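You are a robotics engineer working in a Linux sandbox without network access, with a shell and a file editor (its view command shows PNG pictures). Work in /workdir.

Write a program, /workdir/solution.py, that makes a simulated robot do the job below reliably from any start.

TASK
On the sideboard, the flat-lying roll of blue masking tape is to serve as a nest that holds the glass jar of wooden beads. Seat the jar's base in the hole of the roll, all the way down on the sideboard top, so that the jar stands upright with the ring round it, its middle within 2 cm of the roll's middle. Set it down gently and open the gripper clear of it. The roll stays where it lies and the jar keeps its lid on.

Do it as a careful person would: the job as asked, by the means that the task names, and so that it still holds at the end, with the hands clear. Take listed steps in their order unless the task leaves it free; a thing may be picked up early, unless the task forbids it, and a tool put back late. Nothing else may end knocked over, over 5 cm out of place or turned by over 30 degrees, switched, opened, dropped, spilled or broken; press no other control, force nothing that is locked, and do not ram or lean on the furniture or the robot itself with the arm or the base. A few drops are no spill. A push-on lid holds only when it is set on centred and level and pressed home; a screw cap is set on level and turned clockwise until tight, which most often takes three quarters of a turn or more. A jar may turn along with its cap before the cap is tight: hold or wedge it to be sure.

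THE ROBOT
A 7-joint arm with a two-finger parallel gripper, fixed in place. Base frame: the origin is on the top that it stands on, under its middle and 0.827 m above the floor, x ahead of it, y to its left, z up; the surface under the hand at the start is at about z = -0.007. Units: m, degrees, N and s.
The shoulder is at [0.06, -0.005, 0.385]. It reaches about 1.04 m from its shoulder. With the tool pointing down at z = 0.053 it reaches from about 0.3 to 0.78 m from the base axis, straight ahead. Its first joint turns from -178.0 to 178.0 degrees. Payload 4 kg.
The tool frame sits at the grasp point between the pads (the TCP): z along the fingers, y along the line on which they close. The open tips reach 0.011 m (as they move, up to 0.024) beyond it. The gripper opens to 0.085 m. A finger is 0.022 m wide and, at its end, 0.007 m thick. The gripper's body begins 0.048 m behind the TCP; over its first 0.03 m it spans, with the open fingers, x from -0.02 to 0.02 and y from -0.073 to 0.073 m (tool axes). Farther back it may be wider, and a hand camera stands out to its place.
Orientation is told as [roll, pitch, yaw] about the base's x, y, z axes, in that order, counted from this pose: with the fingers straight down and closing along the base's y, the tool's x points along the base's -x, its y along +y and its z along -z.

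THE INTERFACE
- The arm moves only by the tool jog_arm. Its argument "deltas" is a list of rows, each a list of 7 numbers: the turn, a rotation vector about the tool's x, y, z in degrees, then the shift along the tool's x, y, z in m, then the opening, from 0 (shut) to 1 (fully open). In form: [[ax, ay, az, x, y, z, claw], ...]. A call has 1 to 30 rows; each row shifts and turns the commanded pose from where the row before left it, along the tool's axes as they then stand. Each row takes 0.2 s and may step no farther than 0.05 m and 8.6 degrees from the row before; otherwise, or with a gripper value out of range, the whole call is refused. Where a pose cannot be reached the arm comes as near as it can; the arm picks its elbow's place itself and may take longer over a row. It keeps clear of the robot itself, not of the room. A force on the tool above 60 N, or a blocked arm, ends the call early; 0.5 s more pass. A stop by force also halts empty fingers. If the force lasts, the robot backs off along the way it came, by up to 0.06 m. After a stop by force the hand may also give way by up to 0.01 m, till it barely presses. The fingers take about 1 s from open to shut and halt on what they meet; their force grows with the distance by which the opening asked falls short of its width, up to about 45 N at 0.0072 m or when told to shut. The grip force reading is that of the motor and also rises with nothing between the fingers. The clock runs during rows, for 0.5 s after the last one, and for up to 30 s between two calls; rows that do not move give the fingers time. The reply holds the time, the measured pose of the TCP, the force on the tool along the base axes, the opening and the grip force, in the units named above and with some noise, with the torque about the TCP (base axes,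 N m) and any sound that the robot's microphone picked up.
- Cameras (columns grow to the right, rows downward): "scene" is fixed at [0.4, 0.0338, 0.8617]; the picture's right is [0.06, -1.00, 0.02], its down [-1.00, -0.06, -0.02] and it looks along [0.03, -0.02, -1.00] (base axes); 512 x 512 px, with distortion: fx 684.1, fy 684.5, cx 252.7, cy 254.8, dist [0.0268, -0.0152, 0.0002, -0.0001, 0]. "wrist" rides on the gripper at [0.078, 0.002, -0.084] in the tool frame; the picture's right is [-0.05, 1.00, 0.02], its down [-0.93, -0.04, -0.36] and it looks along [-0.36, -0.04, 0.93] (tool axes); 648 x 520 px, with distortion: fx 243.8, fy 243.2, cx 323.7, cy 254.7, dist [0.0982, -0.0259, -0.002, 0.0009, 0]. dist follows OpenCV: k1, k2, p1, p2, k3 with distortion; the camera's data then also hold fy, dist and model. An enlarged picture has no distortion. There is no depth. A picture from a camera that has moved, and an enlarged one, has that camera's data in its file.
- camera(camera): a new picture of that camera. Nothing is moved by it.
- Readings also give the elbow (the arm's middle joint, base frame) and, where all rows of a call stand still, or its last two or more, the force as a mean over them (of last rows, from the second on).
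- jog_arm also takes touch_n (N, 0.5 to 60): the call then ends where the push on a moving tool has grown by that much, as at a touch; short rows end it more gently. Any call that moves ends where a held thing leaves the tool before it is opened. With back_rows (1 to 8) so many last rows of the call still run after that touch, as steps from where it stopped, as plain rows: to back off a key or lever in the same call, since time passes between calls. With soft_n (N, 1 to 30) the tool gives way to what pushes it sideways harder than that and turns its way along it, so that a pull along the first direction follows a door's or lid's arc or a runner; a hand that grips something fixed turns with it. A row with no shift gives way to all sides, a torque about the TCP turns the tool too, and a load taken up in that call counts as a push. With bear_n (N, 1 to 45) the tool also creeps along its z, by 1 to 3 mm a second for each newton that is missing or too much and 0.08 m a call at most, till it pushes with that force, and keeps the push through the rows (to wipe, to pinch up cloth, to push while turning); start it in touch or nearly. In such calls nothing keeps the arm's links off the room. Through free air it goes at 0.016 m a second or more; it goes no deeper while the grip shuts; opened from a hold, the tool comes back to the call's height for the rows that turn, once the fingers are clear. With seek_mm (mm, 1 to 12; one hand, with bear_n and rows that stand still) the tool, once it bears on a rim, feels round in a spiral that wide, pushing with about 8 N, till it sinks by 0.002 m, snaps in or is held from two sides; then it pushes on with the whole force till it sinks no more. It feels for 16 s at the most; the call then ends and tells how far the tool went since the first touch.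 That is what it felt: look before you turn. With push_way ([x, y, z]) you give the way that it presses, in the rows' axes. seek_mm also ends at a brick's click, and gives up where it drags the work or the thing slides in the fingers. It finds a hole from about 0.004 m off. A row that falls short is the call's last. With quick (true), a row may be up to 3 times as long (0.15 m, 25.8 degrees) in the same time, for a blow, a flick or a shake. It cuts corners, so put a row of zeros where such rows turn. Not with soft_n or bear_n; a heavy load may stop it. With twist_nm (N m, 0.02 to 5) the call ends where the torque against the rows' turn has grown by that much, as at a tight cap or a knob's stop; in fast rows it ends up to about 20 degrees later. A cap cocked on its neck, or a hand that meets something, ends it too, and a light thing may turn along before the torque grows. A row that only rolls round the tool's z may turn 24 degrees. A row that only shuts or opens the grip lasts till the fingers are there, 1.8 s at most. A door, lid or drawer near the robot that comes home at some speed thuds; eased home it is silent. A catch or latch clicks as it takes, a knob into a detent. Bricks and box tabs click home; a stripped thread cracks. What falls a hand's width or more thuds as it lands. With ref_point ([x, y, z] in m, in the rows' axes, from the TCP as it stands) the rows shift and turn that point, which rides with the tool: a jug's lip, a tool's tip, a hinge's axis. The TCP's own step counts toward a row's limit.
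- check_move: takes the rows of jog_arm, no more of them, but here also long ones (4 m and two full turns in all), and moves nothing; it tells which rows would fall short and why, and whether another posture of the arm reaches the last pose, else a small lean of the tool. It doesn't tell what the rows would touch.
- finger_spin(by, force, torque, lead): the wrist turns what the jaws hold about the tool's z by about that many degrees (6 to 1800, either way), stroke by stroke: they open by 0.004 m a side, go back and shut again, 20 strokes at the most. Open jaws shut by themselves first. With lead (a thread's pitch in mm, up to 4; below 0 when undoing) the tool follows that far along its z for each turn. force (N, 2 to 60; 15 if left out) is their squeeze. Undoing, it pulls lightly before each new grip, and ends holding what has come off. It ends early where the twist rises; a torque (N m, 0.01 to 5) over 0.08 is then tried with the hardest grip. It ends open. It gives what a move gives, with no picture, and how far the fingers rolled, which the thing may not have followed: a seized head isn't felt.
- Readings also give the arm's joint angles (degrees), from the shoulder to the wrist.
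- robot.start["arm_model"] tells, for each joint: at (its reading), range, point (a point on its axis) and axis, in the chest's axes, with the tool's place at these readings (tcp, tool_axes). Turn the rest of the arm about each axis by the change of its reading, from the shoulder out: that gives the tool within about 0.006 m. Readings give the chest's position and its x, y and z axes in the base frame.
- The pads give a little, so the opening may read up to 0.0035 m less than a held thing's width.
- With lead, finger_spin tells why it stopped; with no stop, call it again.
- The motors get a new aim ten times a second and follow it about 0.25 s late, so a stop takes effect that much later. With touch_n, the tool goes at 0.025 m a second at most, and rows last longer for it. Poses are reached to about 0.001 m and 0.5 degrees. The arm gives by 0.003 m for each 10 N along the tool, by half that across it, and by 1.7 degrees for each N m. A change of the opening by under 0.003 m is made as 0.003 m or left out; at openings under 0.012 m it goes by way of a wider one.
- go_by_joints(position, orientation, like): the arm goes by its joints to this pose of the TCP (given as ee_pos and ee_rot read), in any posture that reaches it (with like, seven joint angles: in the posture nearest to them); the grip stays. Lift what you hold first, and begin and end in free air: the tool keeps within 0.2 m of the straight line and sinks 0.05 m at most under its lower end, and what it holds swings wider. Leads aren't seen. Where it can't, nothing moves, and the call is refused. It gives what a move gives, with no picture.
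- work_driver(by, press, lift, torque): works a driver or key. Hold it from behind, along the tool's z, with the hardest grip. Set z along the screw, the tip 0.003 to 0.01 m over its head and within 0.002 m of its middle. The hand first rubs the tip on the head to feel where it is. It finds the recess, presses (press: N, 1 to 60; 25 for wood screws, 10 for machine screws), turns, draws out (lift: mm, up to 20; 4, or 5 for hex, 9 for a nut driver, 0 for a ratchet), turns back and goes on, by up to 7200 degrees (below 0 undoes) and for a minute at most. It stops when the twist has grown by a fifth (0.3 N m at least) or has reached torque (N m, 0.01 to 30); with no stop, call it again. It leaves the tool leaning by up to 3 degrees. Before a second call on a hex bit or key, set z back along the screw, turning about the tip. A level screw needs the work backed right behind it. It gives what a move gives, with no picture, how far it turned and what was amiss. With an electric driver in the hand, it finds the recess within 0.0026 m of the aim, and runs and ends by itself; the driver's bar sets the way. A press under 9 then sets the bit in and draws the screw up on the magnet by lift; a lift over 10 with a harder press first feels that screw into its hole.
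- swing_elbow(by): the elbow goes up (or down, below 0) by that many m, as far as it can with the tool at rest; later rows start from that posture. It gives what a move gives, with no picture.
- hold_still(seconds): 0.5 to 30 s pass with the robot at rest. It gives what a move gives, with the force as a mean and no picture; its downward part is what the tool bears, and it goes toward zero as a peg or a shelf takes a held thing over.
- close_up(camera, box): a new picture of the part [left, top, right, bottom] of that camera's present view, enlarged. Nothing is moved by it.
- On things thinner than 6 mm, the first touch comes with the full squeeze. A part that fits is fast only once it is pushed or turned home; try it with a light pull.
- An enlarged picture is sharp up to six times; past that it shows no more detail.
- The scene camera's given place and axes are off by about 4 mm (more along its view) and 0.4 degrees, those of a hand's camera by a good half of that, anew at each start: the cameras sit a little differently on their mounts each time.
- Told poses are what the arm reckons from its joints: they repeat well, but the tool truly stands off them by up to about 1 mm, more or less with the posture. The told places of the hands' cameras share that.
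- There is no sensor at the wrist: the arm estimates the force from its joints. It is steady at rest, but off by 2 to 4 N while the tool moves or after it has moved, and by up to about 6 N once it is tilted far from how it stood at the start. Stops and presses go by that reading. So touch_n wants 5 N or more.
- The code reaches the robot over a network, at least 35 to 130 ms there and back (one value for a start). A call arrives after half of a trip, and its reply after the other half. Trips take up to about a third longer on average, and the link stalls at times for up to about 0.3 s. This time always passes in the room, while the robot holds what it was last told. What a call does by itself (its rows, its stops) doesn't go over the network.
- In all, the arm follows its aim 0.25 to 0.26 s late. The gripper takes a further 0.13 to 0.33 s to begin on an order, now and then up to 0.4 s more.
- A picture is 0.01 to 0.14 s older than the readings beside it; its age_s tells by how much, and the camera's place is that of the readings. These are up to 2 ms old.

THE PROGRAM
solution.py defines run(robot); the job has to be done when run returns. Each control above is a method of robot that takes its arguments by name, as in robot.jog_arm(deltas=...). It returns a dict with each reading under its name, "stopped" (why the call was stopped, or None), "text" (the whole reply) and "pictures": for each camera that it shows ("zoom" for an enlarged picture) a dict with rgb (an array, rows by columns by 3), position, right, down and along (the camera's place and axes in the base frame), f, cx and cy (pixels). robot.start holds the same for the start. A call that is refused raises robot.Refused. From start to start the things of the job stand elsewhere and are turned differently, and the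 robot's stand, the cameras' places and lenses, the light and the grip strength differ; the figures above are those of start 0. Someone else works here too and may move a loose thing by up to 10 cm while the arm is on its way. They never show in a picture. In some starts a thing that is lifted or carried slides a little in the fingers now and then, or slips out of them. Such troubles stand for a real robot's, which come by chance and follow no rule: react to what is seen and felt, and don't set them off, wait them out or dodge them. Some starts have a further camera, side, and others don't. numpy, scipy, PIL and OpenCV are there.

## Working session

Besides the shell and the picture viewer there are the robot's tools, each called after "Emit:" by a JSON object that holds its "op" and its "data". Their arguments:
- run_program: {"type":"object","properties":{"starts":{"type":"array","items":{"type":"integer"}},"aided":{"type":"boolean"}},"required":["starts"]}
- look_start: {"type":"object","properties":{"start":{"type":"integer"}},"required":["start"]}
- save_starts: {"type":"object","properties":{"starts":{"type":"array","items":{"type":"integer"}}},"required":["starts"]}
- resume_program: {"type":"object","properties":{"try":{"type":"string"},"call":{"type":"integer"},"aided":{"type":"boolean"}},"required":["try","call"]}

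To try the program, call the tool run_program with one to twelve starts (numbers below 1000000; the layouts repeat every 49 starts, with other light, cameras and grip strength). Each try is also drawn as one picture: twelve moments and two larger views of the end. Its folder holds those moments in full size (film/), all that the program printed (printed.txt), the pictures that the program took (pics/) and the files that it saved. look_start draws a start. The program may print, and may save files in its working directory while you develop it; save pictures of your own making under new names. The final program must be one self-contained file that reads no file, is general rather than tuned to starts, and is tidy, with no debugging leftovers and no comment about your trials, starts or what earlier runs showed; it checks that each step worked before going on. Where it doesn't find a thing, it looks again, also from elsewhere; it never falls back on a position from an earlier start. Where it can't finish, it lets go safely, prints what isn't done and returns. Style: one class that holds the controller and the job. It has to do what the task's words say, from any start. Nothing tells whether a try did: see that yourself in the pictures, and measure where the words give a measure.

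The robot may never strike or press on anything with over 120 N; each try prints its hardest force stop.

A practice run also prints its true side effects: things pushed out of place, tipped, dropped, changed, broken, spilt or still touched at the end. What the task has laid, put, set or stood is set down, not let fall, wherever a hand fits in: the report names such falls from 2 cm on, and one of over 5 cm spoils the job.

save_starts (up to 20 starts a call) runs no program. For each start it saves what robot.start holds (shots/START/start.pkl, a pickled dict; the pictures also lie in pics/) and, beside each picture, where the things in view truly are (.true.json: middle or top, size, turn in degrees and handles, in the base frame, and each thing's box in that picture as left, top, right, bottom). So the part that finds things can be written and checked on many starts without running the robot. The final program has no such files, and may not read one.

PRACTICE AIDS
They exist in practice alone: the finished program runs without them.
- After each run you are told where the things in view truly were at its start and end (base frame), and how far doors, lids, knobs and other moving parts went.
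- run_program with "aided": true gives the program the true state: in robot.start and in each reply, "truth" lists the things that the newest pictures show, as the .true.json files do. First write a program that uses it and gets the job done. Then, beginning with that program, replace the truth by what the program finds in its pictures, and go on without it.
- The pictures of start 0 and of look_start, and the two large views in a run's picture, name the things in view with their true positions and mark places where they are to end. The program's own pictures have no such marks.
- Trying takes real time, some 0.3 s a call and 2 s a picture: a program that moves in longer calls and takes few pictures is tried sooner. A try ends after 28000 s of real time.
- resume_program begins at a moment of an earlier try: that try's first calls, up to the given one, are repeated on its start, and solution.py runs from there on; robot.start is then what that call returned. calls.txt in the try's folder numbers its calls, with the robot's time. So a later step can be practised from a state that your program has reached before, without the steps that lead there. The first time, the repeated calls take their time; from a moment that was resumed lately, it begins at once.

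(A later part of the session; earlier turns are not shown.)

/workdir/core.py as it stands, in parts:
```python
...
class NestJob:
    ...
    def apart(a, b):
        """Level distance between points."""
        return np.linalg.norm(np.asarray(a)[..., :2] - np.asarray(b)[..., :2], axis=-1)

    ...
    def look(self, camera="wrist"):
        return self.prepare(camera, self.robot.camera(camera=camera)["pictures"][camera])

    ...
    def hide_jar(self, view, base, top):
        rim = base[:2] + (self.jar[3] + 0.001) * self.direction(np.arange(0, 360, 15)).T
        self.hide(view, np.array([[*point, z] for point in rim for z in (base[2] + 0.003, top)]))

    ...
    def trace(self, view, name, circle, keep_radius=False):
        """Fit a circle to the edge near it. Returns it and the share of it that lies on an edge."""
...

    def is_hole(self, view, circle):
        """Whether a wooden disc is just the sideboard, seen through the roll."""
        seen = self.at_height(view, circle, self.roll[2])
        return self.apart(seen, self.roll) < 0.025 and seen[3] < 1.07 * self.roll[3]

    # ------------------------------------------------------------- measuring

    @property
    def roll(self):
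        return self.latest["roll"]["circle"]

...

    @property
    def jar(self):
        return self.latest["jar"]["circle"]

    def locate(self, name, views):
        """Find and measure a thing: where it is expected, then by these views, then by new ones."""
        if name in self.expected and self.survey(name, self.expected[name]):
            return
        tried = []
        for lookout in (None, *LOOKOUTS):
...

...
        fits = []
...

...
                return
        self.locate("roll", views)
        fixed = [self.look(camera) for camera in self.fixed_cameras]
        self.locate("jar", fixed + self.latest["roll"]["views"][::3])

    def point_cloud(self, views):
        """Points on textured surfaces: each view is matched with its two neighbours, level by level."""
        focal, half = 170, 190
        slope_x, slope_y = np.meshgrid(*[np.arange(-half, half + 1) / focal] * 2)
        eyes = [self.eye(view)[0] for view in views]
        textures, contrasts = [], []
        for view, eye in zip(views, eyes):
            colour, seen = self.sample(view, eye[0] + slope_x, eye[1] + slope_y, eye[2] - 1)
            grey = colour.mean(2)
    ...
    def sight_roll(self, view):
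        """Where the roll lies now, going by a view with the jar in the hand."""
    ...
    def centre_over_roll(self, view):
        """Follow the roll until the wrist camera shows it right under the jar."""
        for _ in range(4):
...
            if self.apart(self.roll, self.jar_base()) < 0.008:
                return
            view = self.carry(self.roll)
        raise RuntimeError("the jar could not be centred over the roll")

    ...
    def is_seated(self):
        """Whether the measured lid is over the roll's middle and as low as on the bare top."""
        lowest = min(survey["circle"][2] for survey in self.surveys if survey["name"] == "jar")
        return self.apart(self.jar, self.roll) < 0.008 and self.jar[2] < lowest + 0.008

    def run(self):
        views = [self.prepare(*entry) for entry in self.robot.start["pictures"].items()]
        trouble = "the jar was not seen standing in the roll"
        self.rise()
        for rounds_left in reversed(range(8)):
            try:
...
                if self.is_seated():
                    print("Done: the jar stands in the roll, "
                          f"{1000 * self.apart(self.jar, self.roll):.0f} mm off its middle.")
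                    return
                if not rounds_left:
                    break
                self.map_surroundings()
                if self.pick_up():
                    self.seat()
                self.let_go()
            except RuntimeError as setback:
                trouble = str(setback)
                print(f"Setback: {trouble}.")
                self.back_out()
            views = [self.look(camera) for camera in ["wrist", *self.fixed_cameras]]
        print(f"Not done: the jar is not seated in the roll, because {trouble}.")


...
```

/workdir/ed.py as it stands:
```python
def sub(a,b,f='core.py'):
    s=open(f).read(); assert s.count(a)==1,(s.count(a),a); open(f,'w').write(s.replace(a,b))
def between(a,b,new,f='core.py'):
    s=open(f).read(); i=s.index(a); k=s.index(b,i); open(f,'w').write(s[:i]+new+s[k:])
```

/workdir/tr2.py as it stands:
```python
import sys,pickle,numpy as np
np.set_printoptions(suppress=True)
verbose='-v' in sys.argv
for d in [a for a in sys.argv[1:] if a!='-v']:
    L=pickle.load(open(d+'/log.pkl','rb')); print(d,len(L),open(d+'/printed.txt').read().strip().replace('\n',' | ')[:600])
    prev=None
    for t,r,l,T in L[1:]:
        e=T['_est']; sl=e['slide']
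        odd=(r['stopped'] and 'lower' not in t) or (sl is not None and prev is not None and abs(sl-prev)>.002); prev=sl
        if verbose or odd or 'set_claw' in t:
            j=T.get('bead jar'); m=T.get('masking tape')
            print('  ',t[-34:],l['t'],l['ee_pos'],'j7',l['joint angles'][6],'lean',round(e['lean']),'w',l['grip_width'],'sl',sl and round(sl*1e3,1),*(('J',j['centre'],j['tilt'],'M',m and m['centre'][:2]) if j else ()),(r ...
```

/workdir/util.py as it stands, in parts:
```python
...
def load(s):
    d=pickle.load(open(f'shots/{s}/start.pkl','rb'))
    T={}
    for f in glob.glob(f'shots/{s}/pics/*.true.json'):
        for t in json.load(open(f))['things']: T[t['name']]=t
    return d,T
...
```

```bash
cd /workdir && python tr2.py -v runs/005_start4 | cut -c1-170 | sed -n 18,80p
```

```text
   locate/survey/go/move 28.4 [0.3448, 0.0573, 0.2993] j7 20.1 lean 0 w 0.0853 sl None J [0.361, 0.092, 0.058] 0 M [0.844, 0.024] 
   locate/survey/look 28.4 [0.3448, 0.0573, 0.2993] j7 20.1 lean 0 w 0.0853 sl None J [0.361, 0.092, 0.058] 0 M [0.844, 0.024] 
   locate/survey/go/move 29.6 [0.3473, 0.1222, 0.2995] j7 4.0 lean 0 w 0.0853 sl None J [0.361, 0.092, 0.058] 0 M [0.844, 0.024] 
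   locate/survey/look 29.6 [0.3473, 0.1222, 0.2995] j7 4.0 lean 0 w 0.0853 sl None J [0.361, 0.092, 0.058] 0 M [0.844, 0.024] 
   pick_up/go/move 34.8 [0.3619, 0.0922, 0.2494] j7 21.1 lean 16 w 0.0853 sl None J [0.361, 0.092, 0.058] 0 M [0.844, 0.024] 
   pick_up/go/move 36.4 [0.3611, 0.093, 0.1666] j7 9.2 lean 16 w 0.0853 sl None J [0.361, 0.092, 0.058] 0 M [0.844, 0.024] 
   pick_up/look 36.4 [0.3611, 0.093, 0.1666] j7 9.2 lean 16 w 0.0853 sl None J [0.361, 0.092, 0.058] 0 M [0.844, 0.024] 
   pick_up/go/move 37.6 [0.3614, 0.0928, 0.153] j7 6.7 lean 16 w 0.0853 sl None J [0.361, 0.092, 0.058] 0 M [0.844, 0.024] 
   pick_up/go/move 40.3 [0.361, 0.0927, 0.1004] j7 -1.5 lean 16 w 0.0853 sl None J [0.361, 0.092, 0.058] 0 M [0.844, 0.024] 
   pick_up/look 40.3 [0.361, 0.0927, 0.1004] j7 -1.5 lean 16 w 0.0853 sl None J [0.361, 0.092, 0.058] 0 M [0.844, 0.024] 
   pick_up/set_claw 42.5 [0.3611, 0.0928, 0.1008] j7 -1.5 lean 16 w 0.0741 sl None J [0.361, 0.092, 0.058] 0 M [0.844, 0.024] 
   pick_up/look 42.5 [0.3611, 0.0928, 0.1008] j7 -1.5 lean 16 w 0.0741 sl 0.0 J [0.361, 0.092, 0.058] 0 M [0.844, 0.024] 
   t/carry/keep_aloft/check_hold/look 42.5 [0.3611, 0.0928, 0.1008] j7 -1.5 lean 16 w 0.0741 sl 0.0 J [0.361, 0.092, 0.058] 0 M [0.844, 0.024] 
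   seat/carry/keep_aloft/go/move 44.6 [0.361, 0.0927, 0.1422] j7 5.3 lean 16 w 0.0741 sl 0.0 J [0.361, 0.092, 0.099] 0 M [0.844, 0.024] 
   t/carry/keep_aloft/check_hold/look 44.6 [0.361, 0.0927, 0.1422] j7 5.3 lean 16 w 0.0741 sl 0.0 J [0.361, 0.092, 0.099] 0 M [0.844, 0.024] 
   seat/carry/go/move 46.9 [0.4805, 0.0754, 0.1413] j7 31.7 lean 16 w 0.0741 sl 0.0 J [0.48, 0.075, 0.098] 0 M [0.844, 0.024] 
   t/carry/keep_aloft/check_hold/look 46.9 [0.4805, 0.0754, 0.1413] j7 31.7 lean 16 w 0.0741 sl 0.0 J [0.48, 0.075, 0.098] 0 M [0.844, 0.024] 
   seat/carry/go/move 49.3 [0.6028, 0.0584, 0.1417] j7 60.4 lean 16 w 0.0741 sl 0.0 J [0.603, 0.058, 0.098] 0 M [0.844, 0.024] 
   t/carry/keep_aloft/check_hold/look 49.3 [0.6028, 0.0584, 0.1417] j7 60.4 lean 16 w 0.0741 sl 0.0 J [0.603, 0.058, 0.099] 0 M [0.844, 0.024] 
   seat/carry/go/move 51.6 [0.7209, 0.0412, 0.1416] j7 90.7 lean 16 w 0.0741 sl -0.2 J [0.721, 0.041, 0.098] 0 M [0.844, 0.024] 
   t/carry/keep_aloft/check_hold/look 51.6 [0.7209, 0.0412, 0.1416] j7 90.7 lean 16 w 0.0741 sl -0.2 J [0.721, 0.041, 0.099] 0 M [0.844, 0.024] 
   seat/carry/go/move 53.1 [0.7562, 0.0361, 0.1421] j7 101.5 lean 16 w 0.0741 sl -0.2 J [0.756, 0.036, 0.099] 0 M [0.844, 0.024] 
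   t/carry/keep_aloft/check_hold/look 53.1 [0.7562, 0.0361, 0.1421] j7 101.5 lean 16 w 0.0741 sl -0.2 J [0.756, 0.035, 0.099] 0 M [0.844, 0.024] 
   seat/carry/go/move 54.7 [0.7908, 0.0314, 0.1416] j7 112.6 lean 16 w 0.0741 sl -0.2 J [0.791, 0.031, 0.099] 0 M [0.844, 0.024] 
   t/carry/keep_aloft/check_hold/look 54.7 [0.7908, 0.0314, 0.1416] j7 112.6 lean 16 w 0.0741 sl -0.2 J [0.791, 0.031, 0.099] 0 M [0.844, 0.024] 
   seat/carry/go/move 56.0 [0.8259, 0.0266, 0.1415] j7 125.0 lean 16 w 0.0741 sl -0.5 J [0.826, 0.027, 0.098] 0 M [0.844, 0.024] 
   t/carry/keep_aloft/check_hold/look 56.0 [0.8259, 0.0266, 0.1415] j7 125.0 lean 16 w 0.0741 sl -0.5 J [0.826, 0.027, 0.098] 0 M [0.844, 0.024] 
   seat/carry/go/move 57.3 [0.8446, 0.0237, 0.142] j7 132.7 lean 16 w 0.0741 sl 0.2 J [0.845, 0.023, 0.099] 0 M [0.844, 0.024] 
   t/carry/keep_aloft/check_hold/look 57.3 [0.8446, 0.0237, 0.142] j7 132.7 lean 16 w 0.0741 sl 0.2 J [0.845, 0.023, 0.099] 0 M [0.844, 0.024] 
   seat/move 58.4 [0.844, 0.0228, 0.1375] j7 132.2 lean 16 w 0.0741 sl -0.2 J [0.844, 0.023, 0.094] 0 M [0.844, 0.024] 
   seat/move 59.5 [0.8435, 0.0238, 0.1326] j7 131.9 lean 16 w 0.0741 sl -0.2 J [0.844, 0.024, 0.09] 0 M [0.844, 0.024] 
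   seat/lower/move 63.7 [0.8446, 0.0233, 0.1007] j7 130.9 lean 16 w 0.0741 sl -0.2 J [0.845, 0.023, 0.058] 0 M [0.844, 0.024] stopped in row 17: the force on the tool cha
   seat/lower/check_hold/look 63.7 [0.8446, 0.0233, 0.1007] j7 130.9 lean 16 w 0.0741 sl -0.2 J [0.845, 0.023, 0.058] 0 M [0.844, 0.024] 
   let_go/set_claw 65.5 [0.8446, 0.0233, 0.1008] j7 130.9 lean 16 w 0.0853 sl None J [0.845, 0.023, 0.058] 0 M [0.844, 0.024] 
   let_go/rise/move 66.9 [0.8437, 0.0232, 0.1599] j7 133.2 lean 16 w 0.0853 sl None J [0.845, 0.023, 0.058] 0 M [0.844, 0.024] 
   let_go/rise/move 68.4 [0.8328, 0.0228, 0.2499] j7 136.1 lean 16 w 0.0853 sl None J [0.845, 0.023, 0.058] 0 M [0.844, 0.024] 
   look 68.4 [0.8328, 0.0228, 0.2499] j7 136.1 lean 16 w 0.0853 sl None J [0.845, 0.023, 0.058] 0 M [0.844, 0.024] 
   look 68.4 [0.8328, 0.0228, 0.2499] j7 136.1 lean 16 w 0.0853 sl None J [0.845, 0.023, 0.058] 0 M [0.844, 0.024] 
   look 68.4 [0.8328, 0.0228, 0.2499] j7 136.1 lean 16 w 0.0853 sl None J [0.845, 0.023, 0.058] 0 M [0.844, 0.024] 
   locate/survey/go/move 72.2 [0.6808, 0.0408, 0.3] j7 124.1 lean 0 w 0.0853 sl None J [0.845, 0.023, 0.058] 0 M [0.844, 0.024] 
   locate/survey/look 72.2 [0.6808, 0.0408, 0.3] j7 124.1 lean 0 w 0.0853 sl None J [0.845, 0.023, 0.058] 0 M [0.844, 0.024] 
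   locate/survey/go/move 73.4 [0.6986, -0.0216, 0.2994] j7 132.2 lean 0 w 0.0853 sl None J [0.845, 0.023, 0.058] 0 M [0.844, 0.024] 
   locate/survey/look 73.4 [0.6986, -0.0216, 0.2994] j7 132.2 lean 0 w 0.0853 sl None J [0.845, 0.023, 0.058] 0 M [0.844, 0.024] 
   locate/survey/go/move 76.8 [0.699, -0.0206, 0.2994] j7 46.8 lean 0 w 0.0853 sl None J [0.845, 0.023, 0.058] 0 M [0.844, 0.024] 
   locate/survey/look 76.8 [0.699, -0.0206, 0.2994] j7 46.8 lean 0 w 0.0853 sl None J [0.845, 0.023, 0.058] 0 M [0.844, 0.024] 
   locate/survey/go/move 78.0 [0.6802, 0.0414, 0.2997] j7 38.9 lean 0 w 0.0853 sl None J [0.845, 0.023, 0.058] 0 M [0.844, 0.024] 
   locate/survey/look 78.0 [0.6802, 0.0414, 0.2997] j7 38.9 lean 0 w 0.0853 sl None J [0.845, 0.023, 0.058] 0 M [0.844, 0.024] 
   look 78.0 [0.6802, 0.0414, 0.2997] j7 38.9 lean 0 w 0.0853 sl None J [0.845, 0.023, 0.058] 0 M [0.844, 0.024] 
   look 78.0 [0.6802, 0.0414, 0.2997] j7 38.9 lean 0 w 0.0853 sl None J [0.845, 0.023, 0.058] 0 M [0.844, 0.024] 
   locate/survey/go/move 82.9 [0.6803, 0.0449, 0.2996] j7 38.8 lean 0 w 0.0853 sl None J [0.845, 0.023, 0.058] 0 M [0.844, 0.024] 
   locate/survey/look 82.9 [0.6803, 0.0449, 0.2996] j7 38.8 lean 0 w 0.0853 sl None J [0.845, 0.023, 0.058] 0 M [0.844, 0.024] 
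   locate/survey/go/move 84.1 [0.6996, -0.0174, 0.2989] j7 46.9 lean 0 w 0.0853 sl None J [0.845, 0.023, 0.058] 0 M [0.844, 0.024] 
   locate/survey/look 84.1 [0.6996, -0.0174, 0.2989] j7 46.9 lean 0 w 0.0853 sl None J [0.845, 0.023, 0.058] 0 M [0.844, 0.024] 
   locate/survey/go/move 87.5 [0.6986, -0.0184, 0.2989] j7 132.4 lean 0 w 0.0853 sl None J [0.845, 0.023, 0.058] 0 M [0.844, 0.024] 
   locate/survey/look 87.5 [0.6986, -0.0184, 0.2989] j7 132.4 lean 0 w 0.0853 sl None J [0.845, 0.023, 0.058] 0 M [0.844, 0.024] 
   locate/survey/go/move 88.7 [0.6803, 0.0439, 0.3001] j7 124.3 lean 0 w 0.0853 sl None J [0.845, 0.023, 0.058] 0 M [0.844, 0.024] 
   locate/survey/look 88.7 [0.6803, 0.0439, 0.3001] j7 124.3 lean 0 w 0.0853 sl None J [0.845, 0.023, 0.058] 0 M [0.844, 0.024] 
```

```bash
cd /workdir && cat > e2.py <<'E'
from ed import *
sub('''    def point_cloud(self, views):''','''    def glimpse_roll(self):
        """Measure the roll by what shows of it past the standing jar. Returns whether enough did."""
        fits = []
        for view in self.latest["jar"]["views"]:
            self.hide_jar(view, np.array([*self.jar[:2], self.table]), self.jar[2])
            fits.append(self.trace(view, "roll", self.roll, keep_radius=True))
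        circle, share = max(fits, key=lambda fit: fit[1])
        if share > 0.25:
            self.roll = circle
        return share > 0.25

    def take_stock(self, views):
        """Measure where the roll and the jar are now."""
        if "jar" in self.expected and self.apart(self.expected["jar"], self.roll) < 0.06:
            self.locate("jar", views)
            if self.table is not None and self.glimpse_roll():
                return
        self.locate("roll", views)
        fixed = [self.look(camera) for camera in self.fixed_cameras]
        self.locate("jar", fixed + self.latest["roll"]["views"][::3])

    def point_cloud(self, views):''')
sub('''    @property
    def jar(self):''','''    @roll.setter
    def roll(self, circle):
        self.latest["roll"], self.expected["roll"] = dict(self.latest["roll"], circle=circle), circle

    @property
    def jar(self):''')
sub('''            self.latest["roll"] = dict(self.latest["roll"], circle=self.sight_roll(view))''','''            self.roll = self.sight_roll(view)''')
sub('''                self.locate("roll", views)
                fixed = [self.look(camera) for camera in self.fixed_cameras]
                self.locate("jar", fixed + self.latest["roll"]["views"][::3])
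                if self.is_seated():''','''                self.take_stock(views)
                if self.is_seated():''')
E
grep -c take_stock core.py; grep -q take_stock core.py || python e2.py; python -c "import core" && cat core.py shim.py > solution.py && grep -c take_stock solution.py
```

```text
0
2
```

Emit:
{"op": "run_program", "data": {"starts": [0,10,21,26,31,23], "aided": true}}

```text
start 0: the program ran to its end; ended at 73 s after 54 calls; force stops 0; side effects: none; picture: runs/007_start0/film.png
truly, at the start (base frame, m): bead jar middle [0.544, -0.03, 0.052], turned -177.0 degrees; sideboard top top [0.144, -0.104, -0.007], turned -177.0 degrees; notions chest top right drawer middle [0.637, -0.157, 0.143], slid to 0.0 (shut 0.0, open 0.113); lid middle [0.544, -0.03, 0.113], turned -177.0 degrees; notions chest middle right drawer middle [0.637, -0.157, 0.082], slid to 0.0 (shut 0.0, open 0.113); notions chest middle [0.689, -0.123, 0.089], turned -51.0 degrees; notions chest top left drawer middle [0.733, -0.079, 0.143], slid to 0.0 (shut 0.0, open 0.113); small bowl middle [0.389, -0.195, 0.035], turned -85.0 degrees; notions chest bottom right drawer middle [0.637, -0.157, 0.02], slid to 0.0 (shut 0.0, open 0.113); kitchen scale middle [0.389, -0.193, 0.002], turned -175.0 degrees; notions chest middle left drawer middle [0.733, -0.079, 0.082], slid to 0.0 (shut 0.0, open 0.113); kitchen scale tare button middle [0.325, -0.11, 0.012], slid to -0.0 (shut 0.0, open 0.002); notions chest bottom left drawer middle [0.733, -0.079, 0.02], slid to 0.0 (shut 0.0, open 0.113); masking tape middle [0.523, 0.085, 0.006], turned -87.0 degrees
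truly, at the end (base frame, m): bead jar middle [0.523, 0.084, 0.052], turned 157.0 degrees; sideboard top top [0.144, -0.104, -0.007], turned -177.0 degrees; lid middle [0.523, 0.084, 0.113], turned 157.0 degrees; masking tape middle [0.523, 0.085, 0.006], turned -87.0 degrees; notions chest top left drawer middle [0.733, -0.079, 0.143], slid to 0.0 (shut 0.0, open 0.113); notions chest top right drawer middle [0.637, -0.157, 0.143], slid to 0.0 (shut 0.0, open 0.113); notions chest middle left drawer middle [0.733, -0.079, 0.082], slid to 0.0 (shut 0.0, open 0.113); notions chest middle [0.689, -0.123, 0.089], turned -51.0 degrees; notions chest middle right drawer middle [0.637, -0.157, 0.082], slid to 0.0 (shut 0.0, open 0.113); notions chest bottom left drawer middle [0.733, -0.079, 0.02], slid to 0.0 (shut 0.0, open 0.113); notions chest bottom right drawer middle [0.637, -0.157, 0.02], slid to 0.0 (shut 0.0, open 0.113); kitchen scale tare button middle [0.325, -0.11, 0.012], slid to -0.0 (shut 0.0, open 0.002); small bowl middle [0.389, -0.195, 0.035], turned -85.0 degrees; kitchen scale middle [0.389, -0.193, 0.002], turned -175.0 degrees
truly, parts that move: notions chest top right drawer slides from 0 (shut) to 113 (open) mm: 0 at the start, 0 to 0 on the way, 0 at the end; notions chest middle right drawer slides from 0 (shut) to 113 (open) mm: 0 at the start, 0 to 0 on the way, 0 at the end; notions chest top left drawer slides from 0 (shut) to 113 (open) mm: 0 at the start, 0 to 0 on the way, 0 at the end; notions chest bottom right drawer slides from 0 (shut) to 113 (open) mm: 0 at the start, 0 to 0 on the way, 0 at the end; notions chest middle left drawer slides from 0 (shut) to 113 (open) mm: 0 at the start, 0 to 0 on the way, 0 at the end; kitchen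 scale tare button slides from 0 (shut) to 2 (open) mm: -0 at the start, -0 to -0 on the way, -0 at the end; notions chest bottom left drawer slides from 0 (shut) to 113 (open) mm: 0 at the start, 0 to 0 on the way, 0 at the end
Done: the jar stands in the roll, 1 mm off its middle.

start 10: the program ran to its end; ended at 442 s after 350 calls; force stops 0; side effects: bead jar/cap was pushed out of place; bead jar/cap came off; bead jar was let fall 4 cm into its place; picture: runs/007_start10/film.png
truly, at the start (base frame, m): bead jar middle [0.621, 0.11, 0.057], turned 55.0 degrees; sideboard top top [0.16, -0.084, -0.002], turned -178.0 degrees; lid middle [0.621, 0.11, 0.118], turned 55.0 degrees; masking tape middle [0.707, -0.008, 0.011], turned -88.0 degrees; kitchen scale tare button middle [0.37, -0.072, 0.018], slid to -0.0 (shut 0.0, open 0.002); notions chest top right drawer middle [0.667, -0.161, 0.149], slid to 0.0 (shut 0.0, open 0.113)
truly, at the end (base frame, m): bead jar middle [0.623, 0.111, 0.057], turned 55.0 degrees; sideboard top top [0.16, -0.084, -0.002], turned -178.0 degrees; kitchen scale tare button middle [0.37, -0.072, 0.018], slid to -0.0 (shut 0.0, open 0.002); small bowl middle [0.417, -0.168, 0.04], turned -96.0 degrees; woven sample cloth middle [0.149, -0.065, -0.001], its own corners [[0.269, 0.095, -0.001], [0.021, 0.087, -0.001], [0.031, -0.222, -0.001], [0.278, -0.214, -0.001]], 100% lying open; kitchen scale middle [0.417, -0.166, 0.007], turned 174.0 degrees
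truly, parts that move: kitchen scale tare button slides from 0 (shut) to 2 (open) mm: -0 at the start, -0 to -0 on the way, -0 at the end; notions chest top right drawer slides from 0 (shut) to 113 (open) mm: 0 at the start, 0 to 0 on the way, 0 at the end; notions chest top left drawer slides from 0 (shut) to 113 (open) mm: 0 at the start, 0 to 0 on the way, 0 at the end; notions chest middle right drawer slides from 0 (shut) to 113 (open) mm: 0 at the start, 0 to 0 on the way, 0 at the end; notions chest middle left drawer slides from 0 (shut) to 113 (open) mm: 0 at the start, 0 to 0 on the way, 0 at the end; notions chest bottom right drawer slides from 0 (shut) to 113 (open) mm: 0 at the start, 0 to 0 on the way, 0 at the end; notions chest bottom left drawer slides from 0 (shut) to 113 (open) mm: 0 at the start, 0 to 0 on the way, 0 at the end
Setback: the jar met nothing to stand on.
Setback: the jar was not found.
Setback: the jar was not found.
Setback: the jar was not found.
Setback: the jar was not found.
Setback: the jar was not found.
Setback: the jar was not found.
Setback: the jar was not found.
Not done: the jar is not seated in the roll, because the jar was not found.

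start 21: the program ran to its end; ended at 79 s after 61 calls; force stops 0; side effects: none; picture: runs/007_start21/film.png
truly, at the start (base frame, m): bead jar middle [0.064, -0.263, 0.055], turned -28.0 degrees; notions chest top right drawer middle [-0.102, -0.562, 0.141], slid to 0.0 (shut 0.0, open 0.107); notions chest middle right drawer middle [-0.102, -0.562, 0.083], slid to 0.0 (shut 0.0, open 0.107); notions chest middle [-0.123, -0.617, 0.09], turned 164.0 degrees; notions chest bottom right drawer middle [-0.102, -0.562, 0.025], slid to 0.0 (shut 0.0, open 0.107); notions chest top left drawer middle [-0.134, -0.675, 0.141], slid to 0.0 (shut 0.0, open 0.107); masking tape middle [0.078, -0.725, 0.011], turned 177.0 degrees; lid middle [0.064, -0.263, 0.112], turned -28.0 degrees; kitchen scale tare button middle [-0.023, -0.334, 0.017], slid to -0.0 (shut 0.0, open 0.002); small bowl middle [-0.122, -0.352, 0.039], turned 158.0 degrees; kitchen scale middle [-0.121, -0.353, 0.008], turned 68.0 degrees
truly, at the end (base frame, m): bead jar middle [0.079, -0.724, 0.055], turned 13.0 degrees; lid middle [0.079, -0.724, 0.112], turned 13.0 degrees; notions chest top right drawer middle [-0.102, -0.562, 0.141], slid to 0.0 (shut 0.0, open 0.107); notions chest top left drawer middle [-0.134, -0.675, 0.141], slid to 0.0 (shut 0.0, open 0.107); notions chest middle right drawer middle [-0.102, -0.562, 0.083], slid to 0.0 (shut 0.0, open 0.107); masking tape middle [0.078, -0.725, 0.011], turned 177.0 degrees; notions chest middle [-0.123, -0.617, 0.09], turned 164.0 degrees; notions chest middle left drawer middle [-0.134, -0.675, 0.083], slid to 0.0 (shut 0.0, open 0.107); notions chest bottom right drawer middle [-0.102, -0.562, 0.025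], slid to 0.0 (shut 0.0, open 0.107); notions chest bottom left drawer middle [-0.134, -0.675, 0.025], slid to 0.0 (shut 0.0, open 0.107); kitchen scale tare button middle [-0.023, -0.334, 0.017], slid to -0.0 (shut 0.0, open 0.002); small bowl middle [-0.122, -0.352, 0.039], turned 158.0 degrees
truly, parts that move: notions chest top right drawer slides from 0 (shut) to 107 (open) mm: 0 at the start, 0 to 0 on the way, 0 at the end; notions chest middle right drawer slides from 0 (shut) to 107 (open) mm: 0 at the start, 0 to 0 on the way, 0 at the end; notions chest bottom right drawer slides from 0 (shut) to 107 (open) mm: 0 at the start, 0 to 0 on the way, 0 at the end; notions chest top left drawer slides from 0 (shut) to 107 (open) mm: 0 at the start, 0 to 0 on the way, 0 at the end; kitchen scale tare button slides from 0 (shut) to 2 (open) mm: -0 at the start, -0 to -0 on the way, -0 at the end; notions chest middle left drawer slides from 0 (shut) to 107 (open) mm: 0 at the start, 0 to 0 on the way, 0 at the end; notions chest bottom left drawer slides from 0 (shut) to 107 (open) mm: 0 at the start, 0 to 0 on the way, 0 at the end; top sideboard drawer slides from 0 (shut) to 299 (open) mm: 0 at the start, 0 to 0 on the way, 0 at the end
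Done: the jar stands in the roll, 1 mm off its middle.

start 26: the program ran to its end; ended at 68 s after 56 calls; force stops 0; side effects: none; picture: runs/007_start26/film.png
truly, at the start (base frame, m): bead jar middle [0.296, 0.076, 0.043], turned 84.0 degrees; sideboard top top [0.142, -0.067, -0.009], turned 174.0 degrees; lid middle [0.296, 0.076, 0.098], turned 84.0 degrees; masking tape middle [0.51, 0.041, 0.002], turned -96.0 degrees; kitchen scale tare button middle [0.332, -0.025, 0.008], slid to -0.0 (shut 0.0, open 0.002); small bowl middle [0.37, -0.112, 0.028], turned -99.0 degrees; notions chest top right drawer middle [0.573, -0.155, 0.125], slid to 0.0 (shut 0.0, open 0.101); kitchen scale middle [0.37, -0.11, -0.001], turned 171.0 degrees; notions chest middle right drawer middle [0.573, -0.155, 0.07], slid to 0.0 (shut 0.0, open 0.101); notions chest bottom right drawer middle [0.573, -0.155, 0.015], slid to 0.0 (shut 0.0, open 0.101); notions chest middle [0.621, -0.184, 0.077], turned -115.0 degrees; notions chest top left drawer middle [0.674, -0.202, 0.125], slid to 0.0 (shut 0.0, open 0.101); woven sample cloth middle [0.134, -0.049, -0.009], its own corners [[0.262, 0.078, -0.009], [0.041, 0.102, -0.009], [0.009, -0.172, -0.009], [0.23, -0.197, -0.009]], 100% lying open; notions chest middle left drawer middle [0.674, -0.203, 0.07], slid to 0.0 (shut 0.0, open 0.101)
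truly, at the end (base frame, m): bead jar middle [0.51, 0.041, 0.043], turned 71.0 degrees; sideboard top top [0.142, -0.067, -0.009], turned 174.0 degrees; lid middle [0.51, 0.041, 0.098], turned 71.0 degrees; notions chest top right drawer middle [0.573, -0.155, 0.125], slid to 0.0 (shut 0.0, open 0.101); masking tape middle [0.51, 0.041, 0.002], turned -96.0 degrees; notions chest middle right drawer middle [0.573, -0.155, 0.07], slid to 0.0 (shut 0.0, open 0.101); kitchen scale tare button middle [0.332, -0.025, 0.008], slid to -0.0 (shut 0.0, open 0.002); small bowl middle [0.37, -0.112, 0.028], turned -99.0 degrees; notions chest middle [0.621, -0.184, 0.077], turned -115.0 degrees; notions chest top left drawer middle [0.674, -0.202, 0.125], slid to 0.0 (shut 0.0, open 0.101); notions chest bottom right drawer middle [0.573, -0.155, 0.015], slid to 0.0 (shut 0.0, open 0.101); kitchen scale middle [0.37, -0.11, -0.001], turned 171.0 degrees; notions chest middle left drawer middle [0.674, -0.203, 0.07], slid to 0.0 (shut 0.0, open 0.101); notions chest bottom left drawer middle [0.674, -0.203, 0.015], slid to 0.0 (shut 0.0, open 0.101)
truly, parts that move: kitchen scale tare button slides from 0 (shut) to 2 (open) mm: -0 at the start, -0 to -0 on the way, -0 at the end; notions chest top right drawer slides from 0 (shut) to 101 (open) mm: 0 at the start, 0 to 0 on the way, 0 at the end; notions chest middle right drawer slides from 0 (shut) to 101 (open) mm: 0 at the start, 0 to 0 on the way, 0 at the end; notions chest bottom right drawer slides from 0 (shut) to 101 (open) mm: 0 at the start, 0 to 0 on the way, 0 at the end; notions chest top left drawer slides from 0 (shut) to 101 (open) mm: 0 at the start, 0 to 0 on the way, 0 at the end; notions chest middle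 left drawer slides from 0 (shut) to 101 (open) mm: 0 at the start, 0 to 0 on the way, 0 at the end; notions chest bottom left drawer slides from 0 (shut) to 101 (open) mm: 0 at the start, 0 to 0 on the way, 0 at the end; top sideboard drawer slides from 0 (shut) to 284 (open) mm: 0 at the start, 0 to 0 on the way, 0 at the end
Done: the jar stands in the roll, 1 mm off its middle.

start 31: the program ran to its end; ended at 74 s after 59 calls; force stops 0; side effects: none; picture: runs/007_start31/film.png
truly, at the start (base frame, m): bead jar middle [0.097, 0.268, 0.059], turned 38.0 degrees; notions chest top right drawer middle [0.481, 0.342, 0.152], slid to 0.0 (shut 0.0, open 0.115); notions chest middle right drawer middle [0.481, 0.342, 0.089], slid to 0.0 (shut 0.0, open 0.115); notions chest middle [0.527, 0.385, 0.097], turned -41.0 degrees; notions chest top left drawer middle [0.564, 0.436, 0.152], slid to 0.0 (shut 0.0, open 0.115); notions chest bottom right drawer middle [0.481, 0.342, 0.027], slid to 0.0 (shut 0.0, open 0.115); small bowl middle [0.312, 0.223, 0.042], turned -50.0 degrees; notions chest middle left drawer middle [0.564, 0.436, 0.089], slid to 0.0 (shut 0.0, open 0.115); kitchen scale middle [0.311, 0.224, 0.009], turned -140.0 degrees; notions chest bottom left drawer middle [0.564, 0.436, 0.027], slid to 0.0 (shut 0.0, open 0.115); masking tape middle [0.37, 0.46, 0.012], turned -42.0 degrees; kitchen scale tare button middle [0.209, 0.256, 0.019], slid to -0.0 (shut 0.0, open 0.002); lid middle [0.097, 0.268, 0.121], turned 38.0 degrees
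truly, at the end (base frame, m): bead jar middle [0.37, 0.459, 0.059], turned 27.0 degrees; lid middle [0.37, 0.459, 0.121], turned 27.0 degrees; notions chest top right drawer middle [0.481, 0.342, 0.152], slid to 0.0 (shut 0.0, open 0.115); notions chest top left drawer middle [0.564, 0.436, 0.152], slid to 0.0 (shut 0.0, open 0.115); notions chest middle right drawer middle [0.481, 0.342, 0.089], slid to 0.0 (shut 0.0, open 0.115); masking tape middle [0.37, 0.46, 0.012], turned -42.0 degrees; notions chest middle [0.527, 0.385, 0.097], turned -41.0 degrees; notions chest middle left drawer middle [0.564, 0.436, 0.089], slid to 0.0 (shut 0.0, open 0.115); notions chest bottom right drawer middle [0.481, 0.342, 0.027], slid to 0.0 (shut 0.0, open 0.115); notions chest bottom left drawer middle [0.564, 0.436, 0.027], slid to 0.0 (shut 0.0, open 0.115); small bowl middle [0.312, 0.223, 0.042], turned -50.0 degrees; kitchen scale tare button middle [0.209, 0.256, 0.019], slid to -0.0 (shut 0.0, open 0.002); kitchen scale middle [0.311, 0.224, 0.009], turned -140.0 degrees
truly, parts that move: notions chest top right drawer slides from 0 (shut) to 115 (open) mm: 0 at the start, 0 to 0 on the way, 0 at the end; notions chest middle right drawer slides from 0 (shut) to 115 (open) mm: 0 at the start, 0 to 0 on the way, 0 at the end; notions chest top left drawer slides from 0 (shut) to 115 (open) mm: 0 at the start, 0 to 0 on the way, 0 at the end; notions chest bottom right drawer slides from 0 (shut) to 115 (open) mm: 0 at the start, 0 to 0 on the way, 0 at the end; notions chest middle left drawer slides from 0 (shut) to 115 (open) mm: 0 at the start, 0 to 0 on the way, 0 at the end; notions chest bottom left drawer slides from 0 (shut) to 115 (open) mm: 0 at the start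, 0 to 0 on the way, 0 at the end; kitchen scale tare button slides from 0 (shut) to 2 (open) mm: -0 at the start, -0 to -0 on the way, -0 at the end; top sideboard drawer slides from 0 (shut) to 321 (open) mm: 0 at the start, 0 to 0 on the way, 0 at the end
Done: the jar stands in the roll, 1 mm off its middle.

start 23: the program ran to its end; ended at 65 s after 55 calls; force stops 0; side effects: none; picture: runs/007_start23/film.png
truly, at the start (base frame, m): bead jar middle [0.408, 0.149, 0.052], turned 27.0 degrees; sideboard top top [0.115, -0.057, -0.008], turned -174.0 degrees; lid middle [0.408, 0.149, 0.113], turned 27.0 degrees; kitchen scale tare button middle [0.355, -0.006, 0.012], slid to -0.0 (shut 0.0, open 0.002); notions chest top right drawer middle [0.629, -0.099, 0.144], slid to 0.0 (shut 0.0, open 0.114); small bowl middle [0.432, -0.081, 0.035], turned -76.0 degrees; masking tape middle [0.635, 0.056, 0.005], turned -84.0 degrees; kitchen scale middle [0.431, -0.079, 0.002], turned -166.0 degrees; notions chest middle right drawer middle [0.629, -0.099, 0.082], slid to 0.0 (shut 0.0, open 0.114)
truly, at the end (base frame, m): bead jar middle [0.637, 0.056, 0.052], turned 19.0 degrees; sideboard top top [0.115, -0.057, -0.008], turned -174.0 degrees; lid middle [0.637, 0.056, 0.113], turned 19.0 degrees; notions chest top right drawer middle [0.629, -0.099, 0.144], slid to 0.0 (shut 0.0, open 0.114); notions chest top left drawer middle [0.753, -0.086, 0.144], slid to 0.0 (shut 0.0, open 0.114); notions chest middle right drawer middle [0.629, -0.099, 0.082], slid to 0.0 (shut 0.0, open 0.114); notions chest middle [0.692, -0.099, 0.089], turned -84.0 degrees; masking tape middle [0.635, 0.056, 0.005], turned -84.0 degrees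; notions chest middle left drawer middle [0.753, -0.086, 0.082], slid to 0.0 (shut 0.0, open 0.114); notions chest bottom right drawer middle [0.629, -0.099, 0.02], slid to 0.0 (shut 0.0, open 0.114); notions chest bottom left drawer middle [0.753, -0.086, 0.02], slid to 0.0 (shut 0.0, open 0.114); small bowl middle [0.432, -0.081, 0.035], turned -76.0 degrees; kitchen scale middle [0.431, -0.079, 0.002], turned -166.0 degrees; kitchen scale tare button middle [0.355, -0.006, 0.012], slid to -0.0 (shut 0.0, open 0.002)
truly, parts that move: kitchen scale tare button slides from 0 (shut) to 2 (open) mm: -0 at the start, -0 to -0 on the way, -0 at the end; notions chest top right drawer slides from 0 (shut) to 114 (open) mm: 0 at the start, 0 to 0 on the way, 0 at the end; notions chest middle right drawer slides from 0 (shut) to 114 (open) mm: 0 at the start, 0 to 0 on the way, 0 at the end; notions chest top left drawer slides from 0 (shut) to 114 (open) mm: 0 at the start, 0 to 0 on the way, 0 at the end; notions chest middle left drawer slides from 0 (shut) to 114 (open) mm: 0 at the start, 0 to 0 on the way, 0 at the end; notions chest bottom right drawer slides from 0 (shut) to 114 (open) mm: 0 at the start, 0 to 0 on the way, 0 at the end; notions chest bottom left drawer slides from 0 (shut) to 114 (open) mm: 0 at the start, 0 to 0 on the way, 0 at the end; top sideboard drawer slides from 0 (shut) to 319 (open) mm: 0 at the start, 0 to 0 on the way, 0 at the end
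Done: the jar stands in the roll, 2 mm off its middle.
```

```bash
cd /workdir && cat > t5.py <<'E'
import sys,pickle,numpy as np
d,a,b=sys.argv[1],int(sys.argv[2]),int(sys.argv[3])
L=pickle.load(open(d+'/log.pkl','rb'))
for i,(t,r,l,T) in list(enumerate(L))[a:b]:
    if t.endswith('look') or 'move' in t or 'claw' in t:
        e=T['_est']; j=T['bead jar']; c=T['lid']
        print(i,t[-22:],l['t'],l['ee_pos'],'w',l['grip_width'],'g',l['grasp_force'],'F',l['wrist_force'],'sl',e['slide'] and round(e['slide']*1e3,1),'J',j['centre'],j['tilt'],'L',c['centre'],c['tilt'],(r['stopped'] or '')[:60])
E
python t5.py runs/007_start10 19 44; python - <<'E'
import pickle
L=pickle.load(open('/workdir/runs/007_start10/log.pkl','rb'))
for i in range(24,33):
    if 'ee_pos' in L[i][1]: print(i,L[i][0],L[i][1]['text'][:420].replace('\n',' | '))
print(L[26][3]['lid'],L[26][3]['bead jar'],L[26][3]['_est'])
E
```

```text
19 pick_up/go/move 30.0 [0.62, 0.1102, 0.2492] w 0.0851 g 0.1 F [-1.1, 1.1, 0.5] sl None J [0.621, 0.11, 0.057] 0 L [0.621, 0.11, 0.118] 0 
20 pick_up/go/move 31.6 [0.6211, 0.1096, 0.1628] w 0.0851 g 0.0 F [0.6, -0.8, 0.6] sl None J [0.621, 0.11, 0.057] 0 L [0.621, 0.11, 0.118] 0 
21 pick_up/look 31.6 [0.6211, 0.1096, 0.1628] w 0.0851 g 0.0 F [0.6, -0.8, 0.6] sl None J [0.621, 0.11, 0.057] 0 L [0.621, 0.11, 0.118] 0 
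22 pick_up/go/move 32.8 [0.6206, 0.1098, 0.1493] w 0.0851 g 0.1 F [1.7, -0.2, 1.5] sl None J [0.621, 0.11, 0.057] 0 L [0.621, 0.11, 0.118] 0 
23 pick_up/go/move 35.5 [0.6203, 0.1097, 0.0967] w 0.0851 g 0.0 F [1.0, 0.1, 1.1] sl None J [0.621, 0.11, 0.057] 0 L [0.621, 0.11, 0.118] 0 
24 pick_up/look 35.5 [0.6203, 0.1097, 0.0967] w 0.0851 g 0.0 F [1.0, 0.1, 1.1] sl None J [0.621, 0.11, 0.057] 0 L [0.621, 0.11, 0.118] 0 
25 pick_up/set_claw 37.7 [0.6204, 0.1095, 0.0968] w 0.071 g 91.4 F [1.0, 0.0, 0.4] sl None J [0.621, 0.11, 0.057] 0 L [0.621, 0.11, 0.118] 0 
26 pick_up/look 37.7 [0.6204, 0.1095, 0.0968] w 0.071 g 91.4 F [1.0, 0.0, 0.4] sl 0.0 J [0.621, 0.11, 0.057] 0 L [0.621, 0.11, 0.118] 0 
27 _aloft/check_hold/look 37.7 [0.6204, 0.1095, 0.0968] w 0.071 g 91.4 F [1.0, 0.0, 0.4] sl 0.0 J [0.621, 0.11, 0.057] 0 L [0.621, 0.11, 0.118] 0 
28 rry/keep_aloft/go/move 39.7 [0.6204, 0.1097, 0.1392] w 0.071 g 14.7 F [1.5, -0.1, -2.0] sl 0.0 J [0.623, 0.111, 0.057] 0 L [0.62, 0.11, 0.149] 1 
29 _aloft/check_hold/look 39.7 [0.6204, 0.1097, 0.1392] w 0.071 g 14.7 F [1.5, -0.1, -2.0] sl 0.0 J [0.623, 0.111, 0.057] 0 L [0.62, 0.11, 0.148] 1 
30 rry/keep_aloft/go/move 41.4 [0.62, 0.1094, 0.1495] w 0.071 g 88.6 F [1.6, 0.7, -1.1] sl 12.0 J [0.623, 0.111, 0.057] 0 L [0.62, 0.11, 0.159] 1 
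31 _aloft/check_hold/look 41.4 [0.62, 0.1094, 0.1495] w 0.071 g 88.6 F [1.6, 0.7, -1.1] sl 12.0 J [0.623, 0.111, 0.057] 0 L [0.62, 0.11, 0.159] 1 
32 seat/carry/go/move 42.7 [0.6478, 0.0716, 0.1492] w 0.071 g 88.5 F [1.1, -0.1, -0.4] sl 11.8 J [0.623, 0.111, 0.057] 0 L [0.648, 0.072, 0.158] 1 
33 _aloft/check_hold/look 42.7 [0.6478, 0.0716, 0.1492] w 0.071 g 88.5 F [1.1, -0.1, -0.4] sl 11.8 J [0.623, 0.111, 0.057] 0 L [0.648, 0.072, 0.158] 1 
34 seat/carry/go/move 43.8 [0.6638, 0.0502, 0.149] w 0.071 g 88.0 F [0.8, 2.0, -0.7] sl 12.2 J [0.623, 0.111, 0.057] 0 L [0.664, 0.051, 0.158] 1 
35 _aloft/check_hold/look 43.8 [0.6638, 0.0502, 0.149] w 0.071 g 88.0 F [0.8, 2.0, -0.7] sl 12.2 J [0.623, 0.111, 0.057] 0 L [0.664, 0.051, 0.158] 1 
36 seat/carry/go/move 45.2 [0.6842, 0.0223, 0.1488] w 0.071 g 88.1 F [0.5, 1.5, 0.1] sl 12.0 J [0.623, 0.111, 0.057] 0 L [0.684, 0.023, 0.158] 1 
37 _aloft/check_hold/look 45.2 [0.6842, 0.0223, 0.1488] w 0.071 g 88.1 F [0.5, 1.5, 0.1] sl 12.0 J [0.623, 0.111, 0.057] 0 L [0.684, 0.023, 0.158] 1 
38 seat/carry/go/move 46.5 [0.7069, -0.0083, 0.1488] w 0.071 g 88.0 F [0.1, 0.9, -0.6] sl 11.8 J [0.623, 0.111, 0.057] 0 L [0.707, -0.008, 0.158] 1 
39 _aloft/check_hold/look 46.5 [0.7069, -0.0083, 0.1488] w 0.071 g 88.0 F [0.1, 0.9, -0.6] sl 11.8 J [0.623, 0.111, 0.057] 0 L [0.706, -0.008, 0.158] 1 
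40 seat/move 47.7 [0.7063, -0.0088, 0.1455] w 0.071 g 87.8 F [0.2, 0.4, -0.2] sl 11.5 J [0.623, 0.111, 0.057] 0 L [0.706, -0.008, 0.155] 1 
41 seat/move 48.7 [0.7063, -0.0086, 0.1405] w 0.071 g 87.9 F [0.5, -0.4, -0.3] sl 11.5 J [0.623, 0.111, 0.057] 0 L [0.706, -0.008, 0.15] 1 
42 seat/lower/move 52.7 [0.7064, -0.0084, 0.0997] w 0.071 g 89.0 F [0.5, 0.3, 0.5] sl 11.5 J [0.623, 0.111, 0.057] 0 L [0.706, -0.008, 0.109] 1 
43 seat/lower/move 53.5 [0.7065, -0.0082, 0.1008] w 0.071 g 88.3 F [1.0, -0.4, 0.0] sl 11.5 J [0.623, 0.111, 0.057] 0 L [0.706, -0.008, 0.11] 1 
25 pick_up/set_claw t: 37.7 | ee_pos: [0.6204, 0.1095, 0.0968] | ee_rot: [-0.1, -15.8, -98.8] | wrist_force: [1.0, 0.0, 0.4] | mean force: [0.79, 0.1, 0.84] | torque: [0.16, 0.03, 0.11] | grip_width: 0.071 | grasp_force: 91.4 | joint angles: [25.7, 60.3, 15.0, 70.3, 1.3, 57.4, 63.0] | elbow: [0.3921, 0.1541, 0.5919] | joints allow a turn about the tool's z of: [270.0, -140.0] | chest position: [-0.0001, -0.0002, 0.3849] | chest axes: [[1.0, 0.0, 0.0], [0.0, 1.
28 seat/carry/keep_aloft/go/move t: 39.7 | ee_pos: [0.6204, 0.1097, 0.1392] | ee_rot: [-0.1, -15.8, -98.8] | wrist_force: [1.5, -0.1, -2.0] | torque: [0.18, 0.22, 0.05] | grip_width: 0.071 | grasp_force: 14.7 | joint angles: [25.7, 56.4, 14.9, 69.9, 2.0, 61.6, 63.5] | elbow: [0.3788, 0.1469, 0.6159] | joints allow a turn about the tool's z of: [280.0, -140.0] | chest position: [-0.0001, -0.0002, 0.3849] | chest axes: [[1.0, 0.0, 0.0], [0.0, 1.0, 0.0], [0.0, 0.0, 1.0]] | he
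30 seat/carry/keep_aloft/go/move t: 41.4 | ee_pos: [0.62, 0.1094, 0.1495] | ee_rot: [0.0, -15.8, -98.8] | wrist_force: [1.6, 0.7, -1.1] | torque: [-0.03, 0.12, 0.02] | grip_width: 0.071 | grasp_force: 88.6 | joint angles: [25.7, 55.5, 14.9, 69.6, 2.2, 62.6, 63.7] | elbow: [0.376, 0.146, 0.6221] | joints allow a turn about the tool's z of: [280.0, -140.0] | chest position: [-0.0001, -0.0002, 0.3849] | chest axes: [[1.0, 0.0, 0.0], [0.0, 1.0, 0.0], [0.0, 0.0, 1.0]]
32 seat/carry/go/move t: 42.7 | ee_pos: [0.6478, 0.0716, 0.1492] | ee_rot: [-0.1, -15.8, -96.5] | wrist_force: [1.1, -0.1, -0.4] | torque: [0.0, 0.05, 0.06] | grip_width: 0.071 | grasp_force: 88.5 | joint angles: [21.0, 57.1, 14.1, 65.9, 3.4, 63.2, 69.2] | elbow: [0.3929, 0.1221, 0.612] | joints allow a turn about the tool's z of: [280.0, -130.0] | chest position: [-0.0001, -0.0002, 0.3849] | chest axes: [[1.0, 0.0, 0.0], [0.0, 1.0, 0.0], [0.0, 0.0, 1.0]]
{'name': 'lid', 'centre': [0.621, 0.11, 0.118], 'size': [0.072, 0.072, 0.018], 'yaw': 55.0, 'tilt': 0, 'foot_top_z': [0.109, 0.128]} {'name': 'bead jar', 'centre': [0.621, 0.11, 0.057], 'size': [0.072, 0.072, 0.118], 'yaw': 55.0, 'tilt': 0, 'foot_top_z': [-0.002, 0.116]} {'roll': array([ 0.7068914 , -0.00840671,  0.02199026,  0.04238343]), 'jar': array([0.62066745, 0.10961381, 0.12514646, 0.0359111 ]), 'table': np.float64(-0.00539837217481709), 'slide': 0.0, 'mount': array([ 0.00099794,  0.00051781, -0.00130585,  0.00063859,  0.00214062,
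        0.00111078]), 'heading': np.float64(81.07290848432244), 'lean': np.float64(16.0)}
```

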